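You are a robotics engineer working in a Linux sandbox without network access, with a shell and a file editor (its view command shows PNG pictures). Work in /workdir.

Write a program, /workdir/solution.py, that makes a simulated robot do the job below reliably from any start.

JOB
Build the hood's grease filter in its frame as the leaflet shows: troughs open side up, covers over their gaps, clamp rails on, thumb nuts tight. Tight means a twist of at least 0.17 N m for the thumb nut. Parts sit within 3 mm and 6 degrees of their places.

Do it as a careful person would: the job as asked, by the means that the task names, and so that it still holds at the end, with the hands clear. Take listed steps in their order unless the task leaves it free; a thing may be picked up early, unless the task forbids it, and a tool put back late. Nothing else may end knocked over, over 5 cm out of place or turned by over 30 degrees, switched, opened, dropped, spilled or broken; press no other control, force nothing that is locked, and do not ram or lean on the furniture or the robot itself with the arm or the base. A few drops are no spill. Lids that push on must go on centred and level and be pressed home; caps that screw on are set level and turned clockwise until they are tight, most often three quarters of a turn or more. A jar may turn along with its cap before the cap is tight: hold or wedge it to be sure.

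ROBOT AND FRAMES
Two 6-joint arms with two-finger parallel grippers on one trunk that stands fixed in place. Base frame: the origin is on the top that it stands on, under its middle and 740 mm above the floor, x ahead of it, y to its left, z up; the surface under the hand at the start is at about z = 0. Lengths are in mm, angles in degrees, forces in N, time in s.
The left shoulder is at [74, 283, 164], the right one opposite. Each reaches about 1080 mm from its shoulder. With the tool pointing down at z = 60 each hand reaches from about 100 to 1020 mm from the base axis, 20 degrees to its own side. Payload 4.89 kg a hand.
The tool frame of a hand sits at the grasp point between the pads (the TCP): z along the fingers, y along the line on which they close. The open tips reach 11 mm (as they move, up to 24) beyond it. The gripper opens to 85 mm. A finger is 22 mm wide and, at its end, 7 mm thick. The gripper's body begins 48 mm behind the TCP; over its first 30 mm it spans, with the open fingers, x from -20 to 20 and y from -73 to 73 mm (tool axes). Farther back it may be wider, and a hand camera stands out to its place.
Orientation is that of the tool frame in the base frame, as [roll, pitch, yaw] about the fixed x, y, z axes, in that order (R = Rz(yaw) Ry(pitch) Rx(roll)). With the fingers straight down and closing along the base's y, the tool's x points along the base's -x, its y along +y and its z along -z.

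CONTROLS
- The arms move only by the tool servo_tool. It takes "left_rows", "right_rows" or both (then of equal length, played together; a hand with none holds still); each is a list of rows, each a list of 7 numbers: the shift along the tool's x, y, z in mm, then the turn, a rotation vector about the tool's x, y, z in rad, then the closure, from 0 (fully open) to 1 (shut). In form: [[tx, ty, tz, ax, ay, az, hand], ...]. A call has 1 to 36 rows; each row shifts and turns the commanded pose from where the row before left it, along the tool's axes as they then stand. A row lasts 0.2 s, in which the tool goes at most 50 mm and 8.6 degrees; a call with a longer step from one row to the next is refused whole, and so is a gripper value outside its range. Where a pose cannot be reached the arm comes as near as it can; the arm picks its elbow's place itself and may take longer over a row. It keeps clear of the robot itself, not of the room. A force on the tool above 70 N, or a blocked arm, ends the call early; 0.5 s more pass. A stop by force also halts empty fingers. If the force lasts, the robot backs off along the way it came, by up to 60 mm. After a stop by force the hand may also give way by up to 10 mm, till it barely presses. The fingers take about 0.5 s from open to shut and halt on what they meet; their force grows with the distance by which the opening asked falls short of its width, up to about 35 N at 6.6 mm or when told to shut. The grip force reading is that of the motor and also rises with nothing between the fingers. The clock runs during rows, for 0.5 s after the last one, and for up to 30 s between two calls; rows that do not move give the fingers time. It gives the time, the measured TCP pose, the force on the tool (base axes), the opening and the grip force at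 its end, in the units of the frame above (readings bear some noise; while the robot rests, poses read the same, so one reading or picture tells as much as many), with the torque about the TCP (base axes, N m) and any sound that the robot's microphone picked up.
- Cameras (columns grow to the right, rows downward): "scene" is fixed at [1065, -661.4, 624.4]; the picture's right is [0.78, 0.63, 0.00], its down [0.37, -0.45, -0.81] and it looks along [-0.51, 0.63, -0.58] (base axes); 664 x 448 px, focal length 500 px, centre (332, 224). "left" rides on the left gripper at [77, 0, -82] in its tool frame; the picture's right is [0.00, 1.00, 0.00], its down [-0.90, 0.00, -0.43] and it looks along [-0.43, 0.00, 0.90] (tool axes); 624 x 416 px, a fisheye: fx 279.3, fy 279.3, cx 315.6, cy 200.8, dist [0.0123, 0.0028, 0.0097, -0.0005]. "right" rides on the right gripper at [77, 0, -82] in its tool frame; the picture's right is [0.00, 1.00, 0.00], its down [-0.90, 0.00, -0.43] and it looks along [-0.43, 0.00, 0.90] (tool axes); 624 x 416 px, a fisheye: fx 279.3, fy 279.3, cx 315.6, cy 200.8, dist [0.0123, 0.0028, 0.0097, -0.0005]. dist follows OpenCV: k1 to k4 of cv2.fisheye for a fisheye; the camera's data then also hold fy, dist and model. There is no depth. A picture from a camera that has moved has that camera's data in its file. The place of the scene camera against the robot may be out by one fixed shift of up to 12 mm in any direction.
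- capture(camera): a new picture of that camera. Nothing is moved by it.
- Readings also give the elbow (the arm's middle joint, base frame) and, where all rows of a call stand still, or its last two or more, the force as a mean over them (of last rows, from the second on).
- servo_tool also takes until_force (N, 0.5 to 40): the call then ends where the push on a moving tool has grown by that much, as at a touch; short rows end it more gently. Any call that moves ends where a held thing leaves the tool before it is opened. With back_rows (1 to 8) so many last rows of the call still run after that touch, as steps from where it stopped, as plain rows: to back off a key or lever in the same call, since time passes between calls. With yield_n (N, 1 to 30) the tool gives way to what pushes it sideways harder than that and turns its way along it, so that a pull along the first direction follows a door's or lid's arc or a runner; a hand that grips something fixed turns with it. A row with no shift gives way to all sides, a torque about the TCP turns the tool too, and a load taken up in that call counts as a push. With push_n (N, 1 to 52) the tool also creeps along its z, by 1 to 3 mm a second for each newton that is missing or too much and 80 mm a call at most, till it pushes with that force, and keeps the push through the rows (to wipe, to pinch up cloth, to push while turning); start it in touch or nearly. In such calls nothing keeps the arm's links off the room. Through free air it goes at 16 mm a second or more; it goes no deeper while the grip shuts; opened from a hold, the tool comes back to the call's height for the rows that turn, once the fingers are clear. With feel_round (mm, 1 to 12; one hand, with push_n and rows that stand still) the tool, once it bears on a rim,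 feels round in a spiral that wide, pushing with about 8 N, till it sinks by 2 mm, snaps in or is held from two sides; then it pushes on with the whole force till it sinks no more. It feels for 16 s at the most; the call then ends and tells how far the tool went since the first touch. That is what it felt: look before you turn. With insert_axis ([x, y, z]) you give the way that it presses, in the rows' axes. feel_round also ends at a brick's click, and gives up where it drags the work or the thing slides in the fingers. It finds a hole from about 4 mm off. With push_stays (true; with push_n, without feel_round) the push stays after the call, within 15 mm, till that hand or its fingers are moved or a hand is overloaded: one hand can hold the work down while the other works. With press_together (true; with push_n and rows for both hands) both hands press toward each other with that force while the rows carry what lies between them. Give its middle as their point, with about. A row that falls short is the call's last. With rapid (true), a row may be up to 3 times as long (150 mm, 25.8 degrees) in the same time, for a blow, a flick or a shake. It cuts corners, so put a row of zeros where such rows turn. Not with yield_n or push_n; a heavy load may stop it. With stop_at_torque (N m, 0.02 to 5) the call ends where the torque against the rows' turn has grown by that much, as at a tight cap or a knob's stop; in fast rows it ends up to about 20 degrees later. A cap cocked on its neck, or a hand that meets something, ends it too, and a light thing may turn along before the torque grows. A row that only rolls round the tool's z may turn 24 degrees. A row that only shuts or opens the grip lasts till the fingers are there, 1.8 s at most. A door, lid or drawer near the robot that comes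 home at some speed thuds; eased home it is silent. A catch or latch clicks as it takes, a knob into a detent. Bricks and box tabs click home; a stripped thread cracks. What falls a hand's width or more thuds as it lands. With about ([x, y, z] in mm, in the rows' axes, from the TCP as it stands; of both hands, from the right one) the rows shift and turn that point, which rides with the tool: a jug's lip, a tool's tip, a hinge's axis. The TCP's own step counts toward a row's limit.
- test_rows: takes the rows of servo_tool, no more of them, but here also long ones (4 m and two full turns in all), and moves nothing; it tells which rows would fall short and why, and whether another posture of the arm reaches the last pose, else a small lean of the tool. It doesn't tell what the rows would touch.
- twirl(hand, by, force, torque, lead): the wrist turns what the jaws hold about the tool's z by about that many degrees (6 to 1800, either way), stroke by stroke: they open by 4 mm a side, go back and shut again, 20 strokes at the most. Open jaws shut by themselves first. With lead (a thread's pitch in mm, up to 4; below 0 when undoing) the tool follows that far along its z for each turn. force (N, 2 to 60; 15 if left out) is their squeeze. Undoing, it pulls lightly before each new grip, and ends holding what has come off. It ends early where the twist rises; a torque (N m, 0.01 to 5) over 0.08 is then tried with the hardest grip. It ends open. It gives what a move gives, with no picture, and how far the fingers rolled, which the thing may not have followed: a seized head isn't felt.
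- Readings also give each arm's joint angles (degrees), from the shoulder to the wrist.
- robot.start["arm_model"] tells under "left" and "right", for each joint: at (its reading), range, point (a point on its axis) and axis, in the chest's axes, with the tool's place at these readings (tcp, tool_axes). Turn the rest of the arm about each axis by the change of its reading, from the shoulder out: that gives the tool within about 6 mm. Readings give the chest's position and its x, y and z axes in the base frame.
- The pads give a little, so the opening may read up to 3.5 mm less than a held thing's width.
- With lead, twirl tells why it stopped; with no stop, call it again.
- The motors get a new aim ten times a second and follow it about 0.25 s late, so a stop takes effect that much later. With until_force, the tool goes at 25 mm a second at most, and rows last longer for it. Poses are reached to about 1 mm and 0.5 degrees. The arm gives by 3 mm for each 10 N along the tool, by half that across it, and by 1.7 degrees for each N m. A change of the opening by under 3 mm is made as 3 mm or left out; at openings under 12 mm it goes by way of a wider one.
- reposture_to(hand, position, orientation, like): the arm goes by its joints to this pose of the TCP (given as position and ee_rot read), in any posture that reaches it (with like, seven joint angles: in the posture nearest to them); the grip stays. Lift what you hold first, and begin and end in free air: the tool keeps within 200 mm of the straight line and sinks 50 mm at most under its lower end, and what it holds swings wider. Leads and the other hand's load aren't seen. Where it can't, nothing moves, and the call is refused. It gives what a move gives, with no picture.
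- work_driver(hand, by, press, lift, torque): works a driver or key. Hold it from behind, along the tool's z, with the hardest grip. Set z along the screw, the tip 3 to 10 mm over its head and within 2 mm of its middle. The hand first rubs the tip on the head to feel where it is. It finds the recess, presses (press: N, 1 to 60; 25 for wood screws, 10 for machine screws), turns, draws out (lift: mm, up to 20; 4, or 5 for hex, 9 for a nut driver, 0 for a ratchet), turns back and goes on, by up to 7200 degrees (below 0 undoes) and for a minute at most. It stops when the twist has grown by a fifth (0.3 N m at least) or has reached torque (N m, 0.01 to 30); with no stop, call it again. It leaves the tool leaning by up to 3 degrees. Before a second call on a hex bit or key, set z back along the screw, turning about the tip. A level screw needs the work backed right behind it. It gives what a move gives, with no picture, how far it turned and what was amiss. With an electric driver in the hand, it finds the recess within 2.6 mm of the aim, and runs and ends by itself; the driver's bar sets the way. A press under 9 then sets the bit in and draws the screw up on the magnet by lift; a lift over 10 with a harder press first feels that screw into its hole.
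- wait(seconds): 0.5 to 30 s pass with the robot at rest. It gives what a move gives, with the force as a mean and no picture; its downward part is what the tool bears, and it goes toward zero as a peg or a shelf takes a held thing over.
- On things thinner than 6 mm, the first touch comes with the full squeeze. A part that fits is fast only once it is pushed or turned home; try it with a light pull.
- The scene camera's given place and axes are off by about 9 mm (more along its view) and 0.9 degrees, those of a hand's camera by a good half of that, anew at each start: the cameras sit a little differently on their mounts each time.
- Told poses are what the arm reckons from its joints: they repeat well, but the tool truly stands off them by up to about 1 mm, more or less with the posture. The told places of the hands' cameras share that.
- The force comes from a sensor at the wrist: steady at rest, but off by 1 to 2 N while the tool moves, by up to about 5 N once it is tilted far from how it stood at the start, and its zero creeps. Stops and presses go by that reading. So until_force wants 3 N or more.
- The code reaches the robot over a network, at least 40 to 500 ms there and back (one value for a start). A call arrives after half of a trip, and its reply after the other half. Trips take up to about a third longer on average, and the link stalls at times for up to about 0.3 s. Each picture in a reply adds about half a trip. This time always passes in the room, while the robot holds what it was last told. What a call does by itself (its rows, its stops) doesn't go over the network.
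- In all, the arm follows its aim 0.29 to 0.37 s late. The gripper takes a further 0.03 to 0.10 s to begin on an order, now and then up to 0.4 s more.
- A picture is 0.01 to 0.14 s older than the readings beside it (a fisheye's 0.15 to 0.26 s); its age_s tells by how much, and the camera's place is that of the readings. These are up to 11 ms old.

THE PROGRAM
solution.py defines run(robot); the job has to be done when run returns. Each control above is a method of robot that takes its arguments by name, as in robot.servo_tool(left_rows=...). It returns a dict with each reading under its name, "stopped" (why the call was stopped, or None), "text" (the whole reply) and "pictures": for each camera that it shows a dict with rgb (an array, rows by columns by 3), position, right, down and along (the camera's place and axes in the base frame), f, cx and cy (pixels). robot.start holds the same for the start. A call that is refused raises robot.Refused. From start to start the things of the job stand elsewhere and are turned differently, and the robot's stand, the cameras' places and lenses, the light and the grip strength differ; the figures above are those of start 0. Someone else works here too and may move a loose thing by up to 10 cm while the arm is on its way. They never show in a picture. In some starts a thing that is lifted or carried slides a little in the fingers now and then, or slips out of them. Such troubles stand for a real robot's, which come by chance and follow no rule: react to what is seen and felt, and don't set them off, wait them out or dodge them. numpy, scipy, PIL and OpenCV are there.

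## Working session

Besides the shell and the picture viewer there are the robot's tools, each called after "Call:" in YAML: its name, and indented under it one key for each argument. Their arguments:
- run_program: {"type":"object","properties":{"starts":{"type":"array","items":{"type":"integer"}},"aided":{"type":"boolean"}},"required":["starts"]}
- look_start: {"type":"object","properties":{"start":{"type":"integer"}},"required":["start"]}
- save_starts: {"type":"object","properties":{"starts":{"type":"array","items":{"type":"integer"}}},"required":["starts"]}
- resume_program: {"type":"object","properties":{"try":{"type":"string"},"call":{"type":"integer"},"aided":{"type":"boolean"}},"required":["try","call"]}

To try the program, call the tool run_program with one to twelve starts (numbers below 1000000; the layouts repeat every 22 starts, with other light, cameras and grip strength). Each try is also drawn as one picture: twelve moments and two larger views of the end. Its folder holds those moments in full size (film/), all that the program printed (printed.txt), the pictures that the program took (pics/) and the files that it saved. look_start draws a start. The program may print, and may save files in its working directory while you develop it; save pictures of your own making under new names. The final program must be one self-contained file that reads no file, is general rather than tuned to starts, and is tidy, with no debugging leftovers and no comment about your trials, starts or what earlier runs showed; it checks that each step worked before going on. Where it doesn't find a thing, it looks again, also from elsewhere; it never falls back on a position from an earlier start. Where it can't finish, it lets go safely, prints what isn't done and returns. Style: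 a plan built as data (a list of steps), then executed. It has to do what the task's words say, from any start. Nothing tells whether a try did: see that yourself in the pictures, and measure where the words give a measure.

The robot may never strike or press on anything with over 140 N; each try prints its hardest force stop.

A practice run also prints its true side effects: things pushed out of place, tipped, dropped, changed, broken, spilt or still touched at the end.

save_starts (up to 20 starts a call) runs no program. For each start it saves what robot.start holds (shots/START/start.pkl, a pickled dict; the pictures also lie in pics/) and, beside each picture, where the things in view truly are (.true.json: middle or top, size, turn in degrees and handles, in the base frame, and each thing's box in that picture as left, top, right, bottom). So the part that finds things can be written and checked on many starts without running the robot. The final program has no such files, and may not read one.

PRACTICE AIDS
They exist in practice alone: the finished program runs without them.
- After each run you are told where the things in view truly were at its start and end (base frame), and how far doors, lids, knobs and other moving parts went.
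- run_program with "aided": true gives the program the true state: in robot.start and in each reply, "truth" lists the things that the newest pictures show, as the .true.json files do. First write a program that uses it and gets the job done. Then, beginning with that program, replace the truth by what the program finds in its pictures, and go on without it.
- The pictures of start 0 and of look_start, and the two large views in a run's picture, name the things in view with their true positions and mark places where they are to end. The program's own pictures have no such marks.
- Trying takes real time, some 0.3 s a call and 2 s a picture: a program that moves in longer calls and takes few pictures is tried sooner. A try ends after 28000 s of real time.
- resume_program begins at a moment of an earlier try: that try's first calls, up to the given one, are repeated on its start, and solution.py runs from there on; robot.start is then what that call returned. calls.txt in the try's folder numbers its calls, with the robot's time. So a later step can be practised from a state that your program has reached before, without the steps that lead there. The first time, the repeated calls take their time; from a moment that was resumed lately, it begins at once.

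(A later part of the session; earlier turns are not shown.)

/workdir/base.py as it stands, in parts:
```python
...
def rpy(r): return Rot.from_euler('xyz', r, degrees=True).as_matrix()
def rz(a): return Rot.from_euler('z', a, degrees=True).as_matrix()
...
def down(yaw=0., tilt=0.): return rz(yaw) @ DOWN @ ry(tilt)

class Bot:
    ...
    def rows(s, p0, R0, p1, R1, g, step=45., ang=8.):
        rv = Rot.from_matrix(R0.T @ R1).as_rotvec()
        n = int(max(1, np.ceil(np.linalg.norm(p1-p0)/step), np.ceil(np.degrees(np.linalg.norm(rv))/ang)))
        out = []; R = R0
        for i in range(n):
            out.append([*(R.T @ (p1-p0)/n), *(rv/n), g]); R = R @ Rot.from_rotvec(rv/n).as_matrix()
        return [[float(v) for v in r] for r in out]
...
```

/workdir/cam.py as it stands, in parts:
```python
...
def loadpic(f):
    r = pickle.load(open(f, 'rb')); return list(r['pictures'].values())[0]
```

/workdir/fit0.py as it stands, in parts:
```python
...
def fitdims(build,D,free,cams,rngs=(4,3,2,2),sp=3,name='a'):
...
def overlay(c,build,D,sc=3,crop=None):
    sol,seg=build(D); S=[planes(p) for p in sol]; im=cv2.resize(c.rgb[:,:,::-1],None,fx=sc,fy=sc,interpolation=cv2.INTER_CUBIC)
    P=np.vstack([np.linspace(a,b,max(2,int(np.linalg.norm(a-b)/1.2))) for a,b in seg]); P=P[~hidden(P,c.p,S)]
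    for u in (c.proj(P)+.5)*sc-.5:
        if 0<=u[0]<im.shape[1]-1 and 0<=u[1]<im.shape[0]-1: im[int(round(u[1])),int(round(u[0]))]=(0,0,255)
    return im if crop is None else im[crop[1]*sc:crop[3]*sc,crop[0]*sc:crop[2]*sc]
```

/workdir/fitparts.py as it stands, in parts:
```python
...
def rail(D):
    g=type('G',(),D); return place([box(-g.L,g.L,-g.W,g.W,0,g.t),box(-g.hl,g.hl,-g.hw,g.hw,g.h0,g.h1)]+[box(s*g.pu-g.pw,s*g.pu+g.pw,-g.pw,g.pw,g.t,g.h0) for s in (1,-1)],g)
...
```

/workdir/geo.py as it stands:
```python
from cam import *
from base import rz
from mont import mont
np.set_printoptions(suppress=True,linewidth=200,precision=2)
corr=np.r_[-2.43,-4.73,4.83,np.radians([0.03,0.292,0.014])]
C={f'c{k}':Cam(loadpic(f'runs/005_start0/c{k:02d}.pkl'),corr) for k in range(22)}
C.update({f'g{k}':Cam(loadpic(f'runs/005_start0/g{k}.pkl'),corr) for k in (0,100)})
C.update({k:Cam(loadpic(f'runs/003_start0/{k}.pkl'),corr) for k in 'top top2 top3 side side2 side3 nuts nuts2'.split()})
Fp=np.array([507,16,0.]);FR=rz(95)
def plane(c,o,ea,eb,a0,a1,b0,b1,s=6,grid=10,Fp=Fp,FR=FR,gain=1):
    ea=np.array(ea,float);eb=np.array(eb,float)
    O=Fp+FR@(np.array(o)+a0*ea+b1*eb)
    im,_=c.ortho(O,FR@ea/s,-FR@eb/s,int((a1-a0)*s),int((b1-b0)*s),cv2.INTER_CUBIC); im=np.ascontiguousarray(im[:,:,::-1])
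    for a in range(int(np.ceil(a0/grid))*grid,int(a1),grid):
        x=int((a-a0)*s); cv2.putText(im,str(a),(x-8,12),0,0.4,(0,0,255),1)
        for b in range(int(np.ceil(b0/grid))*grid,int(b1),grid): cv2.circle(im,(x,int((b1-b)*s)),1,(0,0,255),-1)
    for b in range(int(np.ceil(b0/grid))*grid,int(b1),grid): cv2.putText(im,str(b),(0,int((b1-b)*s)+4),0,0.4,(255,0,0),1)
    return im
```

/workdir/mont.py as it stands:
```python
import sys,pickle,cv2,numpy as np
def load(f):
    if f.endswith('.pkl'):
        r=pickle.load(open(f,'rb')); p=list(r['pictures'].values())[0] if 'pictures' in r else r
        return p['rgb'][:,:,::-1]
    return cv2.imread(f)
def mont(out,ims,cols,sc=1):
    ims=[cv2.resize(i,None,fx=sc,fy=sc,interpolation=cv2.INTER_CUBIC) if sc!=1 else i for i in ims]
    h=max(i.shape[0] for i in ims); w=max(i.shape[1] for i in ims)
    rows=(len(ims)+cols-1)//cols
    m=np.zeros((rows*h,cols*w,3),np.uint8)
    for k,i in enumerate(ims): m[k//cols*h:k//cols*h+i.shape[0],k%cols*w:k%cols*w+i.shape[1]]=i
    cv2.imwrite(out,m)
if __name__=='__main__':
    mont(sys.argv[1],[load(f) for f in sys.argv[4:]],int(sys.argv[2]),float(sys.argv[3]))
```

View /workdir/view/a.png

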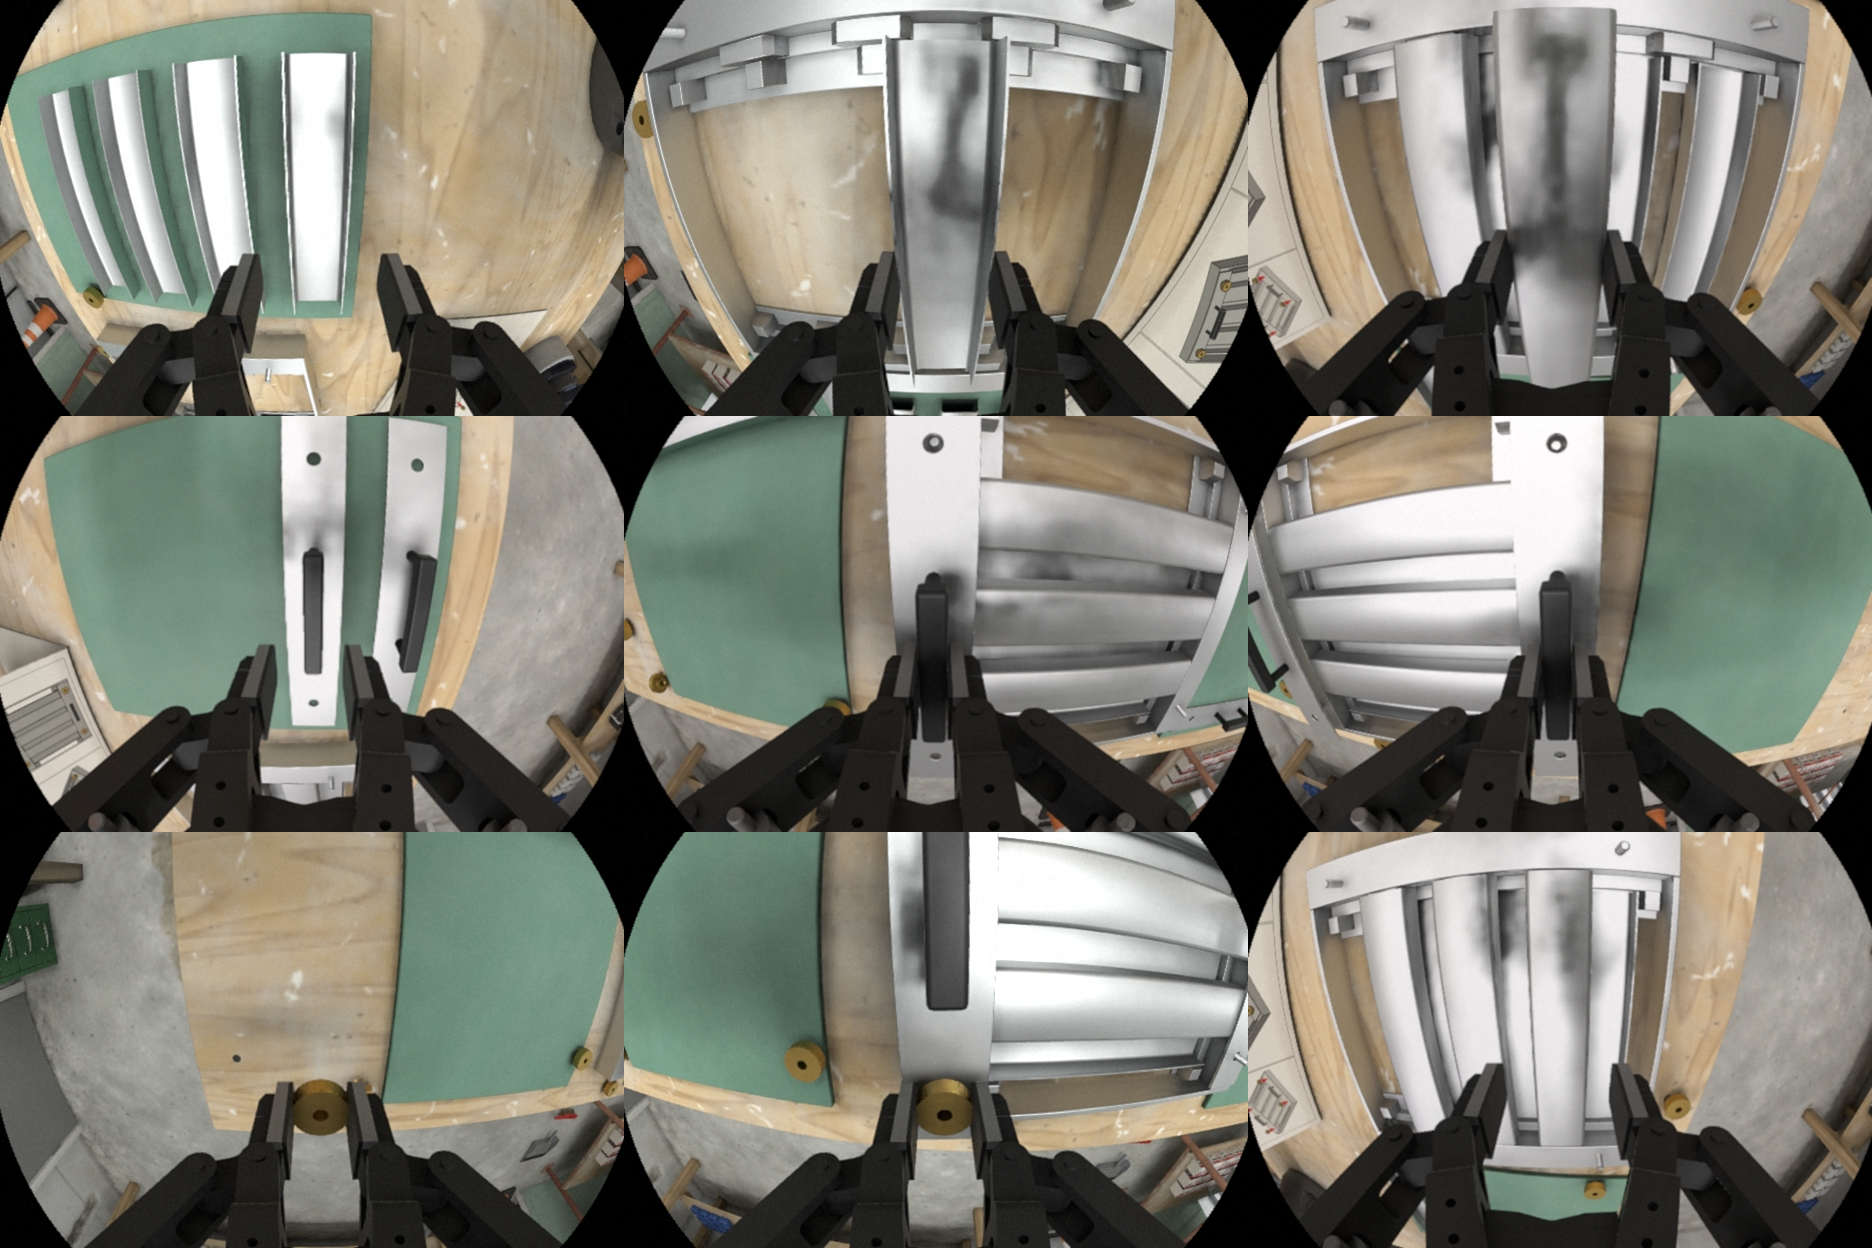

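```bash
cd /workdir; python3 - <<'E'
import glob,os,pickle
for D in ['runs/005_start0','runs/006_start0']:
    fs=sorted(glob.glob(D+'/*.pkl'),key=os.path.getmtime); t0=None; out=[]
    for f in fs:
        r=pickle.load(open(f,'rb')); t=os.path.getmtime(f)
        out.append('%s %.0f'%(os.path.basename(f)[:-4],t-t0 if t0 else 0)); t0=t
    print(' | '.join(out))
E
grep -n capture runs/006_start0/calls.txt | awk '{printf "%s ",$2}'; echo; ls -la --time-style=full-iso runs/006_start0/solution.py runs/006_start0/film.png runs/005_start0/solution.py runs/005_start0/film.png| cut -c30-; ps aux --sort=-%cpu | head -5 | cut -c1-150
```

```text
g0 0 | g30 30 | g50 27 | g70 28 | g85 29 | g100 33 | c00 18 | c01 12 | c02 18 | c03 26 | c04 24 | c05 26 | c06 17 | c07 12 | c08 11 | c09 19 | c10 14 | c11 22 | c12 16 | c13 19 | c14 15 | c15 23 | c16 14 | c17 25 | c18 18 | c19 48 | c20 19 | c21 26
t0_over 0 | t0_lift 22 | t0_hover 17 | t0_set 11 | t0_done 10 | t1_over 9 | t1_lift 21 | t1_hover 19 | t1_set 14 | t1_done 13 | t2_over 9 | t2_lift 24 | t2_hover 20 | t2_set 15 | t2_done 12 | t3_over 11 | t3_lift 19 | t3_hover 24 | t3_set 17 | t3_done 13 | c0_over 22 | c0_lift 22 | c0_hover 24 | c0_set 19 | c0_done 14 | c1_over 11 | c1_lift 24 | c1_hover 23 | c1_set 22 | c1_done 14 | c2_over 10 | c2_lift 23 | c2_hover 25 | c2_set 23 | c2_done 15 | r0_over 12 | r0_lift 24 | r0_hover 28 | r0_set 14 | r0_done 15 | r1_over 12 | r1_lift 19 | r1_hover 23 | r1_set 17 | r1_done 14 | n_over 15 | n_lift 23 | n_hover 26 | n_set 13 | n_tw0 309 | n_tw1 327 | n_tw2 279 | n_tw3 288 | n_done 8
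3.9 9.8 16.1 19.8 23.4 26.7 32.4 37.0 40.5 44.6 47.9 54.4 59.0 63.0 66.7 70.1 75.8 82.2 86.1 89.9 97.5 103.5 108.1 112.0 115.9 119.0 124.8 129.6 133.4 137.1 140.4 146.1 150.8 154.6 158.2 161.6 167.4 173.0 175.5 179.6 183.8 189.2 194.7 197.9 201.9 207.1 213.3 220.1 222.3 285.1 354.3 423.9 493.5 495.7 
349 1970-01-01 00:00:00.000000000 +0000 runs/005_start0/film.png
121 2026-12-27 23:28:53.568993913 +0000 runs/005_start0/solution.py
842 1970-01-01 00:00:00.000000000 +0000 runs/006_start0/film.png
065 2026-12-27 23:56:16.188150605 +0000 runs/006_start0/solution.py
USER       PID %CPU %MEM    VSZ   RSS TTY      STAT START   TIME COMMAND
root         1  0.1  0.3  64716 12732 ?        S<Ll Dec27   0:16 /process_api --firecracker-init --addr 0.0.0.0:2024 --max-ws-buffer-size 32768 --bloc
root      1637  0.0  0.0      0     0 ?        I    00:55   0:00 [kdamond.0]
root      1309  0.0  0.0      0     0 ?        I    Dec27   0:00 [kworker/1:0-virtio_vsock]
```

```bash
cd /workdir; cat > ex4.py <<'E'
import time
def run(robot):
    last=[robot.start]; yaw={'left':0,'right':0}; G={'left':0,'right':0}
    def pose(h): return np.array(last[0][h+'_position'],float),rpy(last[0][h+'_ee_rot'])
    def go(**T):
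        n=1;P={}
        for h,(p,y) in T.items():
            p0,R0=pose(h); n=max(n,np.ceil(np.linalg.norm(p-p0)/70),np.ceil(abs(y-yaw[h])/18))
        n=int(n);a={}
        for h,(p,y) in T.items():
            p0,R0=pose(h); rows=[];R=R0
            for i in range(1,n+1):
                Q=down(yaw[h]+(y-yaw[h])*i/n); rows.append([float(v) for v in [*(R.T@(p-p0)/n),*Rot.from_matrix(R.T@Q).as_rotvec(),G[h]]]); R=Q
            a[h+'_rows']=rows+[[0,0,0,0,0,0,G[h]]]; yaw[h]=y
        last[0]=robot.servo_tool(rapid=True,**a)
        print(n,last[0]['clock'],last[0]['stopped'],[np.round(pose(h)[0]-T[h][0],1).tolist() for h in T])
    def cam(c,y): return np.array(c,float)-down(y)@[77,0,-82],y
    seen={}
    def snap(h,n):
        r=robot.capture(camera=h); r.update({a:v for a,v in last[0].items() if a.startswith(h)}); pickle.dump(r,open(n+'.pkl','wb'))
        for t in r['truth']: seen[t['name'],tuple(t['centre'])]=t
    for t in robot.start['truth']: seen[t['name'],tuple(t['centre'])]=t
    go(right=cam([430,-270,380],0),left=cam([430,340,380],0)); snap('right','R0'); snap('left','L0')
    F=np.array([t for t in seen.values() if t['name']=='filter frame'][0]['centre'])*[1,1,0]
    go(right=cam([470,-330,380],-90),left=cam(F+[0,80,250],-90)); snap('right','R3'); snap('left','L1')
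    go(right=cam([470,-450,380],90),left=cam(F+[0,-60,250],90)); snap('right','R4'); snap('left','L2')
    go(right=cam(F+[0,-80,250],90),left=cam([470,380,380],90)); snap('right','R1'); snap('left','L3')
    rails=[t for t in seen.values() if t['name']=='clamp rail']; rail=max(rails,key=lambda t:t['centre'][0])
    go(right=cam(F+[0,60,250],-90),left=(np.r_[500,450,200.],0)); snap('right','R2')
    ya=lambda t:t['yaw']%180-180 if t['yaw']%180>45 else t['yaw']%180
    tr=max([t for t in seen.values() if t['name']=='baffle trough'],key=lambda t:t['tilt']*10+abs(t['yaw']%180-90))
    go(right=(np.r_[tr['centre'][:2],110],ya(tr)),left=(np.r_[rail['centre'][:2],120],ya(rail))); snap('right','trough'); snap('left','rail')
    cv=max([t for t in seen.values() if t['name']=='baffle cover'],key=lambda t:t['tilt']*10+abs(t['yaw']%180-90))
    nuts=sorted([t for t in seen.values() if t['name']=='thumb nut'],key=lambda t:-t['tilt'])
    for k,t in enumerate(nuts[:3]):
        if t['centre'][1]>100: continue
        for j,y in enumerate((0,90) if t['tilt'] else (90 if k%2 else 0,)):
            T=dict(right=(np.r_[t['centre'][:2],95]-down(y)@[35,0,0],y))
            if k==0 and j==0: T['left']=(np.r_[cv['centre'][:2],110],ya(cv))
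            go(**T); snap('right',f'nut{k}{j}')
            if k==0 and j==0: snap('left','cover')
    print([t for t in seen.values() if t['name']=='leaflet'])
E
cat base.py ex4.py > solution.py
```

```text
(no output)
```

Call:
run_program:
  starts: [6,9,14,18]
  aided: true

```text
start 6: the program ran to its end; ended at 23 s after 26 calls; force stops 0; side effects: none; picture: runs/007_start6/film.png
truly, at the start (base frame, mm): filter frame middle [438.0, 18.0, 24.0], turned 0.0 degrees; baffle trough middle [567.0, -307.0, 17.0], turned 94.0 degrees; baffle trough middle [501.0, -312.0, 17.0], turned 94.0 degrees; baffle trough middle [435.0, -316.0, 17.0], turned 94.0 degrees; baffle trough middle [363.0, -420.0, 17.0], turned 85.0 degrees; baffle cover middle [505.0, 315.0, 17.0], turned 90.0 degrees; baffle cover middle [439.0, 315.0, 17.0], turned 90.0 degrees; baffle cover middle [373.0, 315.0, 17.0], turned 90.0 degrees; clamp rail middle [658.0, 272.0, 26.0], turned 74.0 degrees; clamp rail middle [571.0, 315.0, 26.0], turned 90.0 degrees; thumb nut middle [703.0, -318.0, 8.0], turned 120.0 degrees; thumb nut middle [613.0, -203.0, 16.0], turned 63.0 degrees; thumb nut middle [625.0, -400.0, 16.0], turned -75.0 degrees; thumb nut middle [626.0, -140.0, 8.0], turned 4.0 degrees; trough board middle [501.0, -312.0, 4.0], turned 94.0 degrees; cover board middle [505.0, 315.0, 4.0], turned 90.0 degrees
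truly, at the end (base frame, mm): filter frame middle [438.0, 18.0, 24.0], turned 0.0 degrees; baffle trough middle [567.0, -307.0, 17.0], turned 94.0 degrees; baffle trough middle [501.0, -312.0, 17.0], turned 94.0 degrees; baffle trough middle [435.0, -316.0, 17.0], turned 94.0 degrees; baffle trough middle [363.0, -420.0, 17.0], turned 85.0 degrees; baffle cover middle [505.0, 315.0, 17.0], turned 90.0 degrees; baffle cover middle [439.0, 315.0, 17.0], turned 90.0 degrees; baffle cover middle [373.0, 315.0, 17.0], turned 90.0 degrees; clamp rail middle [658.0, 272.0, 26.0], turned 74.0 degrees; clamp rail middle [571.0, 315.0, 26.0], turned 90.0 degrees; thumb nut middle [703.0, -318.0, 8.0], turned 120.0 degrees; thumb nut middle [613.0, -203.0, 16.0], turned 63.0 degrees; thumb nut middle [625.0, -400.0, 16.0], turned -75.0 degrees; thumb nut middle [626.0, -140.0, 8.0], turned 4.0 degrees; cover board middle [505.0, 315.0, 4.0], turned 90.0 degrees; trough board middle [501.0, -312.0, 4.0], turned 94.0 degrees
3 1.5 None [[-0.1, 0.3, -0.3], [-0.3, -0.3, -0.3]]
6 3.7 None [[0.0, -1.0, 0.7], [0.0, 0.1, -0.7]]
10 6.8 None [[0.0, 0.2, -0.3], [0.4, 0.0, 1.0]]
7 9.2 None [[-2.1, 0.4, 0.6], [0.4, 0.0, 0.4]]
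10 12.2 None [[0.6, 0.4, -0.1], [0.2, 0.0, 0.6]]
7 14.6 None [[-0.1, 0.3, -0.6], [0.7, 0.3, -1.4]]
6 16.9 None [[0.3, -1.5, -0.1], [-0.3, 0.2, -0.2]]
5 19.0 None [[0.1, -0.2, -0.2]]
3 20.5 None [[1.0, -0.4, 0.1]]
5 22.5 None [[0.0, -0.1, -0.2]]
[{'name': 'leaflet', 'centre': [179.0, 46.0, 133.0], 'size': [420.0, 193.0, 265.0], 'yaw': 89.0, 'tilt': 0, 'foot_top_z': [0.0, 265.0]}, {'name': 'leaflet', 'centre': [196.0, 52.0, 135.0], 'size': [420.0, 193.0, 265.0], 'yaw': 85.0, 'tilt': 2, 'foot_top_z': [0.0, 271.0]}]

start 9: the program ran to its end; ended at 31 s after 26 calls; force stops 0; side effects: filter leaflet is still touched; picture: runs/007_start9/film.png
truly, at the start (base frame, mm): filter frame middle [485.0, 11.0, 24.0], turned 90.0 degrees; baffle trough middle [574.0, -319.0, 17.0], turned 87.0 degrees; baffle trough middle [508.0, -316.0, 17.0], turned 87.0 degrees; baffle trough middle [442.0, -313.0, 17.0], turned 87.0 degrees; baffle trough middle [376.0, -310.0, 17.0], turned 87.0 degrees; baffle cover middle [505.0, 315.0, 17.0], turned 90.0 degrees; baffle cover middle [439.0, 315.0, 17.0], turned 90.0 degrees; baffle cover middle [371.0, 282.0, 17.0], turned -83.0 degrees; clamp rail middle [684.0, 298.0, 23.0], turned 88.0 degrees; clamp rail middle [571.0, 315.0, 26.0], turned 90.0 degrees; thumb nut middle [489.0, -451.0, 10.0], turned 177.0 degrees; thumb nut middle [673.0, -13.0, 8.0], turned -138.0 degrees; thumb nut middle [682.0, 83.0, 8.0], turned 87.0 degrees; thumb nut middle [655.0, -107.0, 8.0], turned 93.0 degrees; cover board middle [505.0, 315.0, 4.0], turned 90.0 degrees; trough board middle [508.0, -316.0, 4.0], turned 87.0 degrees
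truly, at the end (base frame, mm): filter frame middle [485.0, 11.0, 24.0], turned 90.0 degrees; baffle trough middle [574.0, -319.0, 17.0], turned 87.0 degrees; baffle trough middle [508.0, -316.0, 17.0], turned 87.0 degrees; baffle trough middle [442.0, -313.0, 17.0], turned 87.0 degrees; baffle trough middle [376.0, -310.0, 17.0], turned 87.0 degrees; baffle cover middle [505.0, 315.0, 17.0], turned 90.0 degrees; baffle cover middle [439.0, 315.0, 17.0], turned 90.0 degrees; baffle cover middle [371.0, 282.0, 17.0], turned -83.0 degrees; clamp rail middle [684.0, 298.0, 23.0], turned 88.0 degrees; clamp rail middle [571.0, 315.0, 26.0], turned 90.0 degrees; thumb nut middle [489.0, -451.0, 10.0], turned 177.0 degrees; thumb nut middle [673.0, -13.0, 8.0], turned -138.0 degrees; thumb nut middle [682.0, 83.0, 8.0], turned 87.0 degrees; thumb nut middle [655.0, -107.0, 8.0], turned 93.0 degrees; cover board middle [505.0, 315.0, 4.0], turned 90.0 degrees; leaflet middle [188.0, -9.0, 133.0], turned 91.0 degrees
3 1.6 None [[-0.4, 0.5, -0.5], [-0.4, 0.0, 0.1]]
6 4.8 None [[0.4, -0.3, 0.4], [0.3, -0.6, 0.6]]
10 8.7 None [[0.2, 0.6, 0.9], [0.2, 0.9, -1.3]]
7 12.1 None [[-1.0, -0.9, -1.1], [-0.5, -0.6, 1.8]]
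10 16.2 None [[0.0, 0.0, 0.4], [-0.4, 0.2, -0.1]]
6 19.1 None [[-0.2, -1.2, 0.4], [-0.2, -1.4, 0.5]]
6 22.2 None [[-0.8, 0.8, 0.2], [0.2, 0.5, 1.1]]
5 25.2 None [[0.1, 0.0, 0.0]]
7 28.3 None [[-0.4, 0.2, 0.1]]
5 30.6 stopped in row 6 (right hand): the arm was blocked (upper arm on something outside); the commanded pose is now the measured one [[-12.3, -15.7, 5.4]]
[{'name': 'leaflet', 'centre': [187.0, -10.0, 133.0], 'size': [420.0, 193.0, 265.0], 'yaw': 91.0, 'tilt': 0, 'foot_top_z': [0.0, 265.0]}]

start 14: the program ran to its end; ended at 29 s after 26 calls; force stops 0; side effects: none; picture: runs/007_start14/film.png
truly, at the start (base frame, mm): filter frame middle [476.0, 15.0, 24.0], turned 82.0 degrees; baffle trough middle [571.0, -295.0, 17.0], turned 90.0 degrees; baffle trough middle [505.0, -295.0, 17.0], turned 90.0 degrees; baffle trough middle [439.0, -295.0, 17.0], turned 90.0 degrees; baffle trough middle [373.0, -295.0, 17.0], turned 90.0 degrees; baffle cover middle [501.0, 346.0, 17.0], turned 91.0 degrees; baffle cover middle [435.0, 345.0, 17.0], turned 91.0 degrees; baffle cover middle [369.0, 343.0, 17.0], turned 91.0 degrees; clamp rail middle [678.0, 342.0, 24.0], turned -95.0 degrees; clamp rail middle [567.0, 347.0, 26.0], turned 91.0 degrees; thumb nut middle [202.0, -282.0, 8.0], turned 89.0 degrees; thumb nut middle [664.0, -467.0, 8.0], turned -121.0 degrees; thumb nut middle [678.0, -194.0, 10.0], turned -149.0 degrees; thumb nut middle [665.0, -86.0, 8.0], turned 76.0 degrees; cover board middle [501.0, 346.0, 4.0], turned 91.0 degrees; trough board middle [505.0, -295.0, 4.0], turned 90.0 degrees
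truly, at the end (base frame, mm): filter frame middle [476.0, 15.0, 24.0], turned 82.0 degrees; baffle trough middle [571.0, -295.0, 17.0], turned 90.0 degrees; baffle trough middle [505.0, -295.0, 17.0], turned 90.0 degrees; baffle trough middle [439.0, -295.0, 17.0], turned 90.0 degrees; baffle trough middle [373.0, -295.0, 17.0], turned 90.0 degrees; baffle cover middle [501.0, 346.0, 17.0], turned 91.0 degrees; baffle cover middle [435.0, 345.0, 17.0], turned 91.0 degrees; baffle cover middle [369.0, 343.0, 17.0], turned 91.0 degrees; clamp rail middle [678.0, 342.0, 24.0], turned -95.0 degrees; clamp rail middle [567.0, 347.0, 26.0], turned 91.0 degrees; thumb nut middle [664.0, -467.0, 8.0], turned -121.0 degrees; thumb nut middle [678.0, -194.0, 10.0], turned -149.0 degrees; thumb nut middle [665.0, -86.0, 8.0], turned 76.0 degrees; cover board middle [501.0, 346.0, 4.0], turned 91.0 degrees; trough board middle [505.0, -295.0, 4.0], turned 90.0 degrees; orange work t-shirt middle [338.0, 618.0, 44.0], its own corners (two of the hem, then the upper outer ends) [[330.0, 712.0, 3.0], [356.0, 608.0, 2.0], [209.0, 699.0, 12.0], [397.0, 687.0, 1.0]], the middle of its top edge [306.0, 508.0, 5.0], 12% lying open
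2 1.3 None [[-0.5, 0.4, 0.0], [-0.1, -0.5, 0.0]]
5 4.1 None [[0.2, -0.2, -0.4], [-1.3, 0.5, -0.3]]
10 7.8 None [[0.1, 0.0, 0.5], [0.6, -0.1, -0.1]]
7 11.0 None [[1.6, 0.0, 1.0], [0.3, -0.4, 1.0]]
10 14.7 None [[0.4, -0.1, 0.0], [0.3, 0.1, 0.1]]
6 17.4 None [[-0.5, -0.1, -0.2], [0.0, 0.2, 0.4]]
5 20.1 None [[0.7, 0.6, -1.4], [0.3, 0.6, -0.1]]
5 22.8 None [[0.4, -0.3, 0.6]]
7 25.5 None [[0.0, -0.3, 0.4]]
8 28.5 None [[-0.3, 1.1, 0.5]]
[{'name': 'leaflet', 'centre': [184.0, -24.0, 133.0], 'size': [420.0, 193.0, 265.0], 'yaw': 92.0, 'tilt': 0, 'foot_top_z': [0.0, 265.0]}, {'name': 'leaflet', 'centre': [139.0, -28.0, 133.0], 'size': [420.0, 193.0, 265.0], 'yaw': 80.0, 'tilt': 0, 'foot_top_z': [0.0, 265.0]}]

start 18: the program ran to its end; ended at 23 s after 24 calls; force stops 0; side effects: none; picture: runs/007_start18/film.png
truly, at the start (base frame, mm): filter frame middle [456.0, 18.0, 24.0], turned 94.0 degrees; baffle trough middle [568.0, -288.0, 17.0], turned 88.0 degrees; baffle trough middle [502.0, -286.0, 17.0], turned 88.0 degrees; baffle trough middle [436.0, -283.0, 17.0], turned 88.0 degrees; baffle trough middle [472.0, -428.0, 14.0], turned 4.0 degrees; baffle cover middle [504.0, 327.0, 17.0], turned 91.0 degrees; baffle cover middle [438.0, 326.0, 17.0], turned 91.0 degrees; baffle cover middle [372.0, 324.0, 17.0], turned 91.0 degrees; clamp rail middle [635.0, 330.0, 26.0], turned 91.0 degrees; clamp rail middle [570.0, 328.0, 26.0], turned 91.0 degrees; thumb nut middle [675.0, -107.0, 8.0], turned -116.0 degrees; thumb nut middle [497.0, -163.0, 16.0], turned -99.0 degrees; thumb nut middle [625.0, -463.0, 8.0], turned -95.0 degrees; thumb nut middle [643.0, -23.0, 8.0], turned 155.0 degrees; cover board middle [504.0, 327.0, 4.0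], turned 91.0 degrees; trough board middle [502.0, -286.0, 4.0], turned 88.0 degrees
truly, at the end (base frame, mm): filter frame middle [456.0, 18.0, 24.0], turned 94.0 degrees; baffle trough middle [568.0, -288.0, 17.0], turned 88.0 degrees; baffle trough middle [502.0, -286.0, 17.0], turned 88.0 degrees; baffle trough middle [436.0, -283.0, 17.0], turned 88.0 degrees; baffle trough middle [472.0, -428.0, 14.0], turned 4.0 degrees; baffle cover middle [504.0, 327.0, 17.0], turned 91.0 degrees; baffle cover middle [438.0, 326.0, 17.0], turned 91.0 degrees; baffle cover middle [372.0, 324.0, 17.0], turned 91.0 degrees; clamp rail middle [635.0, 330.0, 26.0], turned 91.0 degrees; clamp rail middle [570.0, 328.0, 26.0], turned 91.0 degrees; thumb nut middle [675.0, -107.0, 8.0], turned -116.0 degrees; thumb nut middle [497.0, -163.0, 16.0], turned -99.0 degrees; thumb nut middle [625.0, -463.0, 8.0], turned -95.0 degrees; thumb nut middle [643.0, -23.0, 8.0], turned 155.0 degrees; cover board middle [504.0, 327.0, 4.0], turned 91.0 degrees; trough board middle [502.0, -286.0, 4.0], turned 88.0 degrees
3 1.5 None [[-0.6, -0.3, -0.3], [-0.5, 0.4, -0.2]]
5 3.9 None [[0.5, -0.3, 0.2], [-0.2, -0.4, -0.2]]
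10 7.1 None [[-0.4, -0.1, 0.1], [1.2, 0.3, -0.8]]
7 9.9 None [[0.1, 0.2, 0.3], [-0.5, -0.2, 0.6]]
10 13.2 None [[1.0, -0.4, 0.3], [0.7, 0.2, -0.4]]
7 15.6 None [[-0.8, -0.4, -0.3], [0.0, 0.4, -0.8]]
6 18.1 None [[1.0, -0.1, -2.8], [-0.3, 0.2, 0.6]]
5 20.3 None [[0.3, -0.3, -0.1]]
6 22.8 None [[-0.5, -0.2, -1.3]]
[{'name': 'leaflet', 'centre': [174.0, -23.0, 133.0], 'size': [420.0, 193.0, 265.0], 'yaw': 94.0, 'tilt': 0, 'foot_top_z': [0.0, 265.0]}]
```

```bash
cd /workdir; for D in $(ls -d runs/* | tail -4); do echo $D; ls -la --time-style=full-iso $D/R0.pkl $D/R2.pkl | cut -c30-75; done; cat $D/printed.txt | cut -c1-200
```

```text
runs/007_start14
41 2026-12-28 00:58:48.399722446 +0000 runs/00
32 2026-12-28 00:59:25.978712886 +0000 runs/00
runs/007_start18
41 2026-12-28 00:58:45.466158691 +0000 runs/00
32 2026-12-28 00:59:21.653394494 +0000 runs/00
runs/007_start6
41 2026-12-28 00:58:48.231462476 +0000 runs/00
36 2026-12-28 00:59:27.067943191 +0000 runs/00
runs/007_start9
41 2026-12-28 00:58:49.061825457 +0000 runs/00
32 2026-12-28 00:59:28.153266537 +0000 runs/00
3 1.6 None [[-0.4, 0.5, -0.5], [-0.4, 0.0, 0.1]]
6 4.8 None [[0.4, -0.3, 0.4], [0.3, -0.6, 0.6]]
10 8.7 None [[0.2, 0.6, 0.9], [0.2, 0.9, -1.3]]
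7 12.1 None [[-1.0, -0.9, -1.1], [-0.5, -0.6, 1.8]]
10 16.2 None [[0.0, 0.0, 0.4], [-0.4, 0.2, -0.1]]
6 19.1 None [[-0.2, -1.2, 0.4], [-0.2, -1.4, 0.5]]
6 22.2 None [[-0.8, 0.8, 0.2], [0.2, 0.5, 1.1]]
5 25.2 None [[0.1, 0.0, 0.0]]
7 28.3 None [[-0.4, 0.2, 0.1]]
5 30.6 stopped in row 6 (right hand): the arm was blocked (upper arm on something outside); the commanded pose is now the measured one [[-12.3, -15.7, 5.4]]
[{'name': 'leaflet', 'centre': [187.0, -10.0, 133.0], 'size': [420.0, 193.0, 265.0], 'yaw': 91.0, 'tilt': 0, 'foot_top_z': [0.0, 265.0]}]
```

```bash
cd /workdir; python3 - <<'E'
import pickle,glob,os
for s in (6,14):
  for f in sorted(glob.glob(f'runs/007_start{s}/*.pkl'),key=os.path.getmtime):
    r=pickle.load(open(f,'rb')); h=list(r['pictures'])[0]
    print(s,os.path.basename(f),r[h+'_position'],r[h+'_joint angles'],[(t['centre'],t['yaw'],t['tilt']) for t in r['truth'] if t['name']=='leaflet'])
E
ls runs/007_start6/film runs/007_start9/film | tr '\n' ' '; python3 mont.py view/a.png 3 1 $(ls runs/007_start6/film/* | sed -n '4p;5p;6p') $(ls runs/007_start9/film/* | tail -1)  $(ls runs/007_start14/film/* | tail -2)
```

```text
6 R0.pkl [506.9, -269.7, 297.7] [2.0, -5.0, 0.0, 101.9, 96.9, 89.9, 2.0] []
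6 L0.pkl [506.7, 339.7, 297.7] [-7.0, -7.5, 0.0, 104.2, 96.6, 89.9, -7.0] []
6 R3.pkl [470.0, -408.0, 298.7] [-17.4, -14.2, 0.0, 109.4, 95.6, 90.0, 72.5] [([179.0, 46.0, 133.0], 89.0, 0)]
6 L1.pkl [438.0, 21.1, 167.3] [32.5, 11.0, 0.0, 105.0, 116.0, 90.2, -57.7] [([179.0, 46.0, 133.0], 89.0, 0)]
6 R4.pkl [470.0, -372.8, 297.7] [-12.3, -13.6, 0.0, 109.1, 95.5, 90.1, -102.1] [([179.0, 46.0, 133.0], 89.0, 0)]
6 L2.pkl [438.4, 35.0, 169.0] [31.1, 9.5, 0.0, 106.6, 116.2, 89.9, 121.3] [([179.0, 46.0, 133.0], 89.0, 0)]
6 R1.pkl [435.9, 15.4, 168.6] [35.6, 14.2, 0.0, 100.7, 114.8, 89.8, -54.6] [([196.0, 52.0, 135.0], 85.0, 1)]
6 L3.pkl [470.4, 457.0, 298.4] [-24.0, -13.7, 0.0, 109.0, 95.3, 90.1, 66.1] [([196.0, 52.0, 135.0], 85.0, 1)]
6 R2.pkl [438.6, 1.4, 167.9] [34.4, 13.1, 0.0, 102.3, 115.4, 90.1, 124.5] [([196.0, 52.0, 135.0], 85.0, 2)]
6 trough.pkl [362.9, -419.7, 109.4] [-26.3, -22.5, 0.0, 144.1, 121.6, 89.9, 68.5] []
6 rail.pkl [658.7, 272.3, 118.6] [1.5, 22.6, 0.0, 97.4, 119.8, 90.4, -104.2] []
6 nut00.pkl [738.3, -319.5, 94.9] [-2.8, 32.4, 0.0, 86.0, 118.4, 90.1, -2.4] []
6 cover.pkl [504.7, 315.2, 109.8] [-3.8, 3.2, 0.0, 123.9, 127.3, 90.0, -93.9] []
6 nut01.pkl [703.1, -283.2, 94.8] [0.2, 28.9, 0.0, 91.6, 120.6, 89.8, -90.2] []
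6 nut10.pkl [614.0, -168.4, 95.1] [11.8, 23.3, 0.0, 100.4, 123.5, 90.3, -78.0] []
6 nut20.pkl [660.0, -400.1, 94.8] [-11.0, 22.3, 0.0, 101.9, 124.0, 90.0, -11.0] []
14 R0.pkl [506.5, -269.6, 298.0] [2.0, -5.1, 0.0, 102.0, 97.0, 89.9, 2.0] []
14 L0.pkl [506.9, 339.5, 298.0] [-7.0, -7.6, 0.0, 104.3, 96.8, 89.9, -6.9] []
14 R3.pkl [470.2, -407.2, 297.6] [-17.1, -13.9, 0.0, 109.3, 95.5, 90.2, 73.0] [([184.0, -24.0, 133.0], 92.0, 0)]
14 L1.pkl [474.7, 18.5, 167.7] [30.6, 14.5, 0.0, 100.5, 114.9, 89.9, -59.5] [([184.0, -24.0, 133.0], 92.0, 0)]
14 R4.pkl [470.1, -373.0, 298.5] [-12.5, -13.5, 0.0, 108.8, 95.1, 89.9, -102.9] [([184.0, -24.0, 133.0], 92.0, 0)]
14 L2.pkl [476.6, 31.9, 167.9] [29.3, 13.5, 0.0, 101.8, 115.2, 89.8, 119.4] [([184.0, -24.0, 133.0], 92.0, 0)]
14 R1.pkl [477.6, 12.0, 169.0] [33.1, 17.3, 0.0, 96.8, 114.4, 90.1, -56.6] [([184.0, -24.0, 133.0], 92.0, 0)]
14 L3.pkl [470.3, 456.6, 299.0] [-24.1, -13.8, 0.0, 109.1, 95.5, 90.0, 65.9] [([184.0, -24.0, 133.0], 92.0, 0)]
14 R2.pkl [476.4, -2.1, 168.0] [32.0, 16.1, 0.0, 98.4, 114.5, 90.0, 122.0] []
14 trough.pkl [570.5, -295.1, 109.8] [-1.0, 12.1, 0.0, 113.4, 125.5, 90.0, 88.9] []
14 rail.pkl [678.0, 342.2, 120.4] [-5.2, 23.0, 0.0, 96.6, 120.0, 90.1, -100.0] []
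14 nut00.pkl [713.7, -193.4, 93.6] [7.9, 33.2, 0.0, 84.8, 118.0, 89.9, 8.0] []
14 cover.pkl [501.3, 346.6, 109.9] [-8.0, 2.0, 0.0, 125.2, 127.1, 90.0, -96.9] []
14 nut01.pkl [678.4, -159.3, 95.6] [11.3, 30.6, 0.0, 88.8, 119.2, 89.9, -78.6] []
14 nut10.pkl [202.0, -247.3, 95.4] [13.5, -42.6, 0.0, 153.4, 110.7, 89.9, -76.3] [([139.0, -28.0, 133.0], 80.0, 0)]
14 nut20.pkl [698.7, -465.9, 95.5] [-16.1, 26.9, 0.0, 94.7, 121.5, 90.1, -16.2] []
runs/007_start6/film: 00_0s.png 01_0s.png 02_7s.png 03_7s.png 04_7s.png 05_12s.png 06_12s.png 07_19s.png 08_19s.png 09_19s.png 10_23s.png 11_23s.png  runs/007_start9/film: 00_0s.png 01_5s.png 02_5s.png 03_12s.png 04_12s.png 05_19s.png 06_19s.png 07_25s.png 08_25s.png 09_31s.png 10_31s.png 11_31s.png 
```

View /workdir/view/a.png

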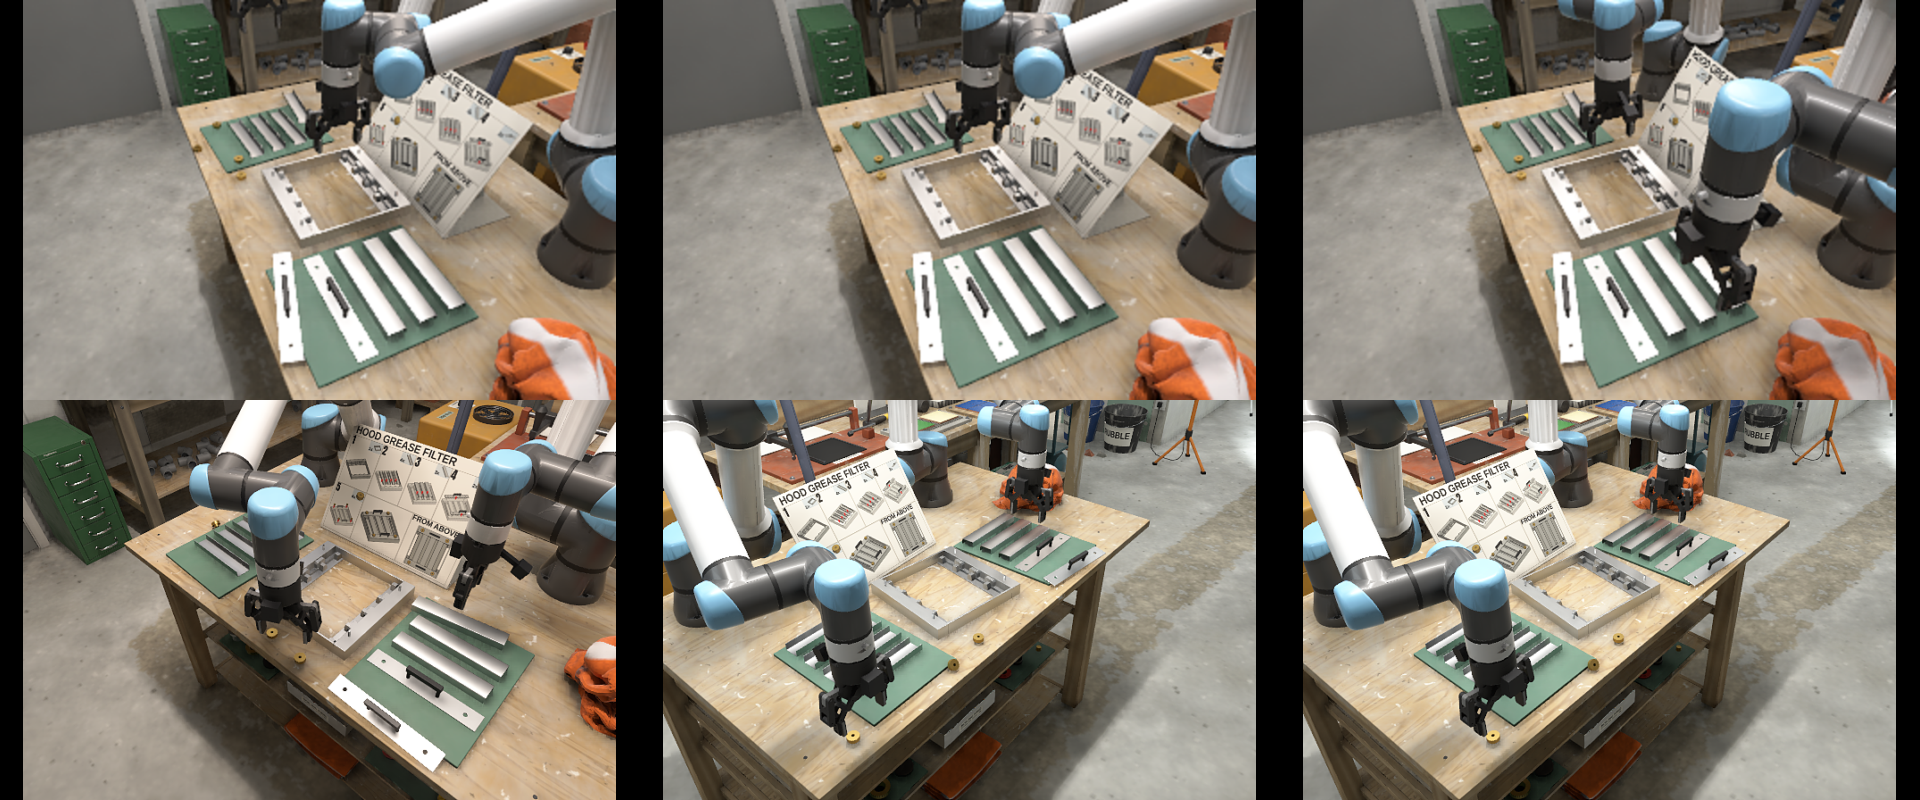

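```bash
cd /workdir; cat > kin.py <<'E'
import numpy as np,pickle
from scipy.spatial.transform import Rotation as Rot
from base import rz,down,rpy
class Kin:
    def __init__(s,start,h):
        m=start['arm_model'][h]; s.c=np.array(start['chest position']); k=[0,1,3,4,5,6]
        s.P=np.array(m['point'])[k]+s.c; s.A=np.array(m['axis'])[k]; s.A/=np.linalg.norm(s.A,axis=1)[:,None]; s.q0=np.array(m['at'])[k]; s.tcp=np.array(m['tcp'])+s.c; s.R=np.array(m['tool_axes']).T
    def fk(s,q):
        r=Rot.from_rotvec(s.A*np.radians(q-s.q0)[:,None]).as_matrix(); R=np.eye(3);t=np.zeros(3);P=[];A=[]
        for p,a,ri in zip(s.P,s.A,r):
            P.append(R@p+t);A.append(R@a); t=t+R@(p-ri@p); R=R@ri
        return np.array(P),np.array(A),R@s.tcp+t,R@s.R
    def ik(s,p,R,q=None):
        q=s.q0.copy() if q is None else q.copy()
        for _ in range(60):
            P,A,t,Q=s.fk(q); e=np.r_[p-t,300*Rot.from_matrix(R@Q.T).as_rotvec()]
            if np.linalg.norm(e)<0.3: return q
            J=np.vstack([np.cross(A,t-P).T,300*A.T]); d=np.degrees(J.T@np.linalg.solve(J@J.T+100*np.eye(6),e)); q+=d*min(1,20/np.abs(d).max())
        return None
    def caps(s,q):
        P,A,t,R=s.fk(q); side=(P[1]-P[0])/np.linalg.norm(P[1]-P[0]); el=P[2]+131*side
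        T=lambda *v:t+R@v
        return {'sh':(P[1]-100*side,P[1]+20*side,60),'up':(P[1],P[1]+(el-P[1])*400/425,50),'el':(P[2]+20*side,P[2]+140*side,55),'fore':(P[2],P[3],38),'w1':(P[3]-20*side,P[4],40),'w2':(P[4],P[5]-20*R[:,2],40),'w3':(P[5],T(0,0,-110),42),'grip':(T(0,-50,-60),T(0,50,-60),23),'cam':(T(77,0,-82),T(40,0,-130),22)}
def leafpts(x,y,yaw,top=135):
    a,b=np.meshgrid(np.linspace(-210,210,43),np.linspace(0,1,31)); P=np.c_[a.ravel(),(-96.5+top*b).ravel(),(265*b).ravel()]
    return P@rz(yaw).T+[x,y,0]
def clear(k,q,L):
    out={}
    for n,(a,b,r) in k.caps(q).items():
        t=np.clip((L-a)@(b-a)/((b-a)@(b-a)),0,1); out[n]=np.linalg.norm(L-a-t[:,None]*(b-a),axis=1).min()-r
    n=min(out,key=out.get); return n,round(out[n])
E
cat > t.py <<'E'
from fit0 import *
import fit0, kin
for s,n in [(18,'L1'),(18,'L2'),(18,'R1'),(18,'R2'),(18,'R3'),(18,'R4')]: C[n]=Cam(loadpic(f'runs/007_start{s}/{n}.pkl'))
def leaf(D):
    g=type('G',(),D); P=np.array([[-g.W,-g.a,0],[g.W,-g.a,0],[g.W,-g.a+g.b,g.h],[-g.W,-g.a+g.b,g.h]])@rz(g.yaw).T+[g.x,g.y,0]
    return [],[(P[i],P[(i+1)%4]) for i in range(4)]
D=fitdims(leaf,dict(x=174,y=-23,yaw=94,W=210,a=96.5,b=135,h=265),['b','a','W','h'],['L1','L2','R1','R2','R3','R4'],(14,10,6,4,3))
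from mont import mont
mont('view/a.png',[overlay(C[k],leaf,D,1) for k in ['L1','R1','R3','R4']]+[loadpic('runs/007_start18/R0.pkl')['rgb'][:,:,::-1],loadpic('runs/007_start18/L3.pkl')['rgb'][:,:,::-1]],3)
st=pickle.load(open('shots/0/start.pkl','rb')); K={h:kin.Kin(st,h) for h in('left','right')}
f=lambda h,p,yaw,L:kin.clear(K[h],K[h].ik(np.array(p,float),kin.down(yaw)),kin.leafpts(*L,D['b']))
print('6 L3',f('left',[470,457,298],90,(179,46,89)),f('left',[470,457,298],90,(196,52,85)),'6 L0',f('left',[507,340,298],0,(179,46,89)))
print('9 block',f('right',[670,102,100],90,(187,-10,91)),'14',f('right',[202,-247,95],90,(184,-24,92)))
print('0',f('right',[613,133,66],45,(182,70,83)),f('left',[500,450,300],0,(182,70,83)),f('left',[518,-104,77],0,(182,70,83)),f('left',[635,328,52],-90,(182,70,83)))
E
python3 t.py
```

```text
{'b': 153.35, 'a': 97.2, 'W': 211.34, 'h': 260.7} med 0.5064431347694907 324
6 L3 ('up', -8) ('up', 15) 6 L0 ('up', 16)
9 block ('up', -13) 14 ('w3', -11)
0 ('up', 48) ('up', 5) ('up', 51) ('up', -17)
```

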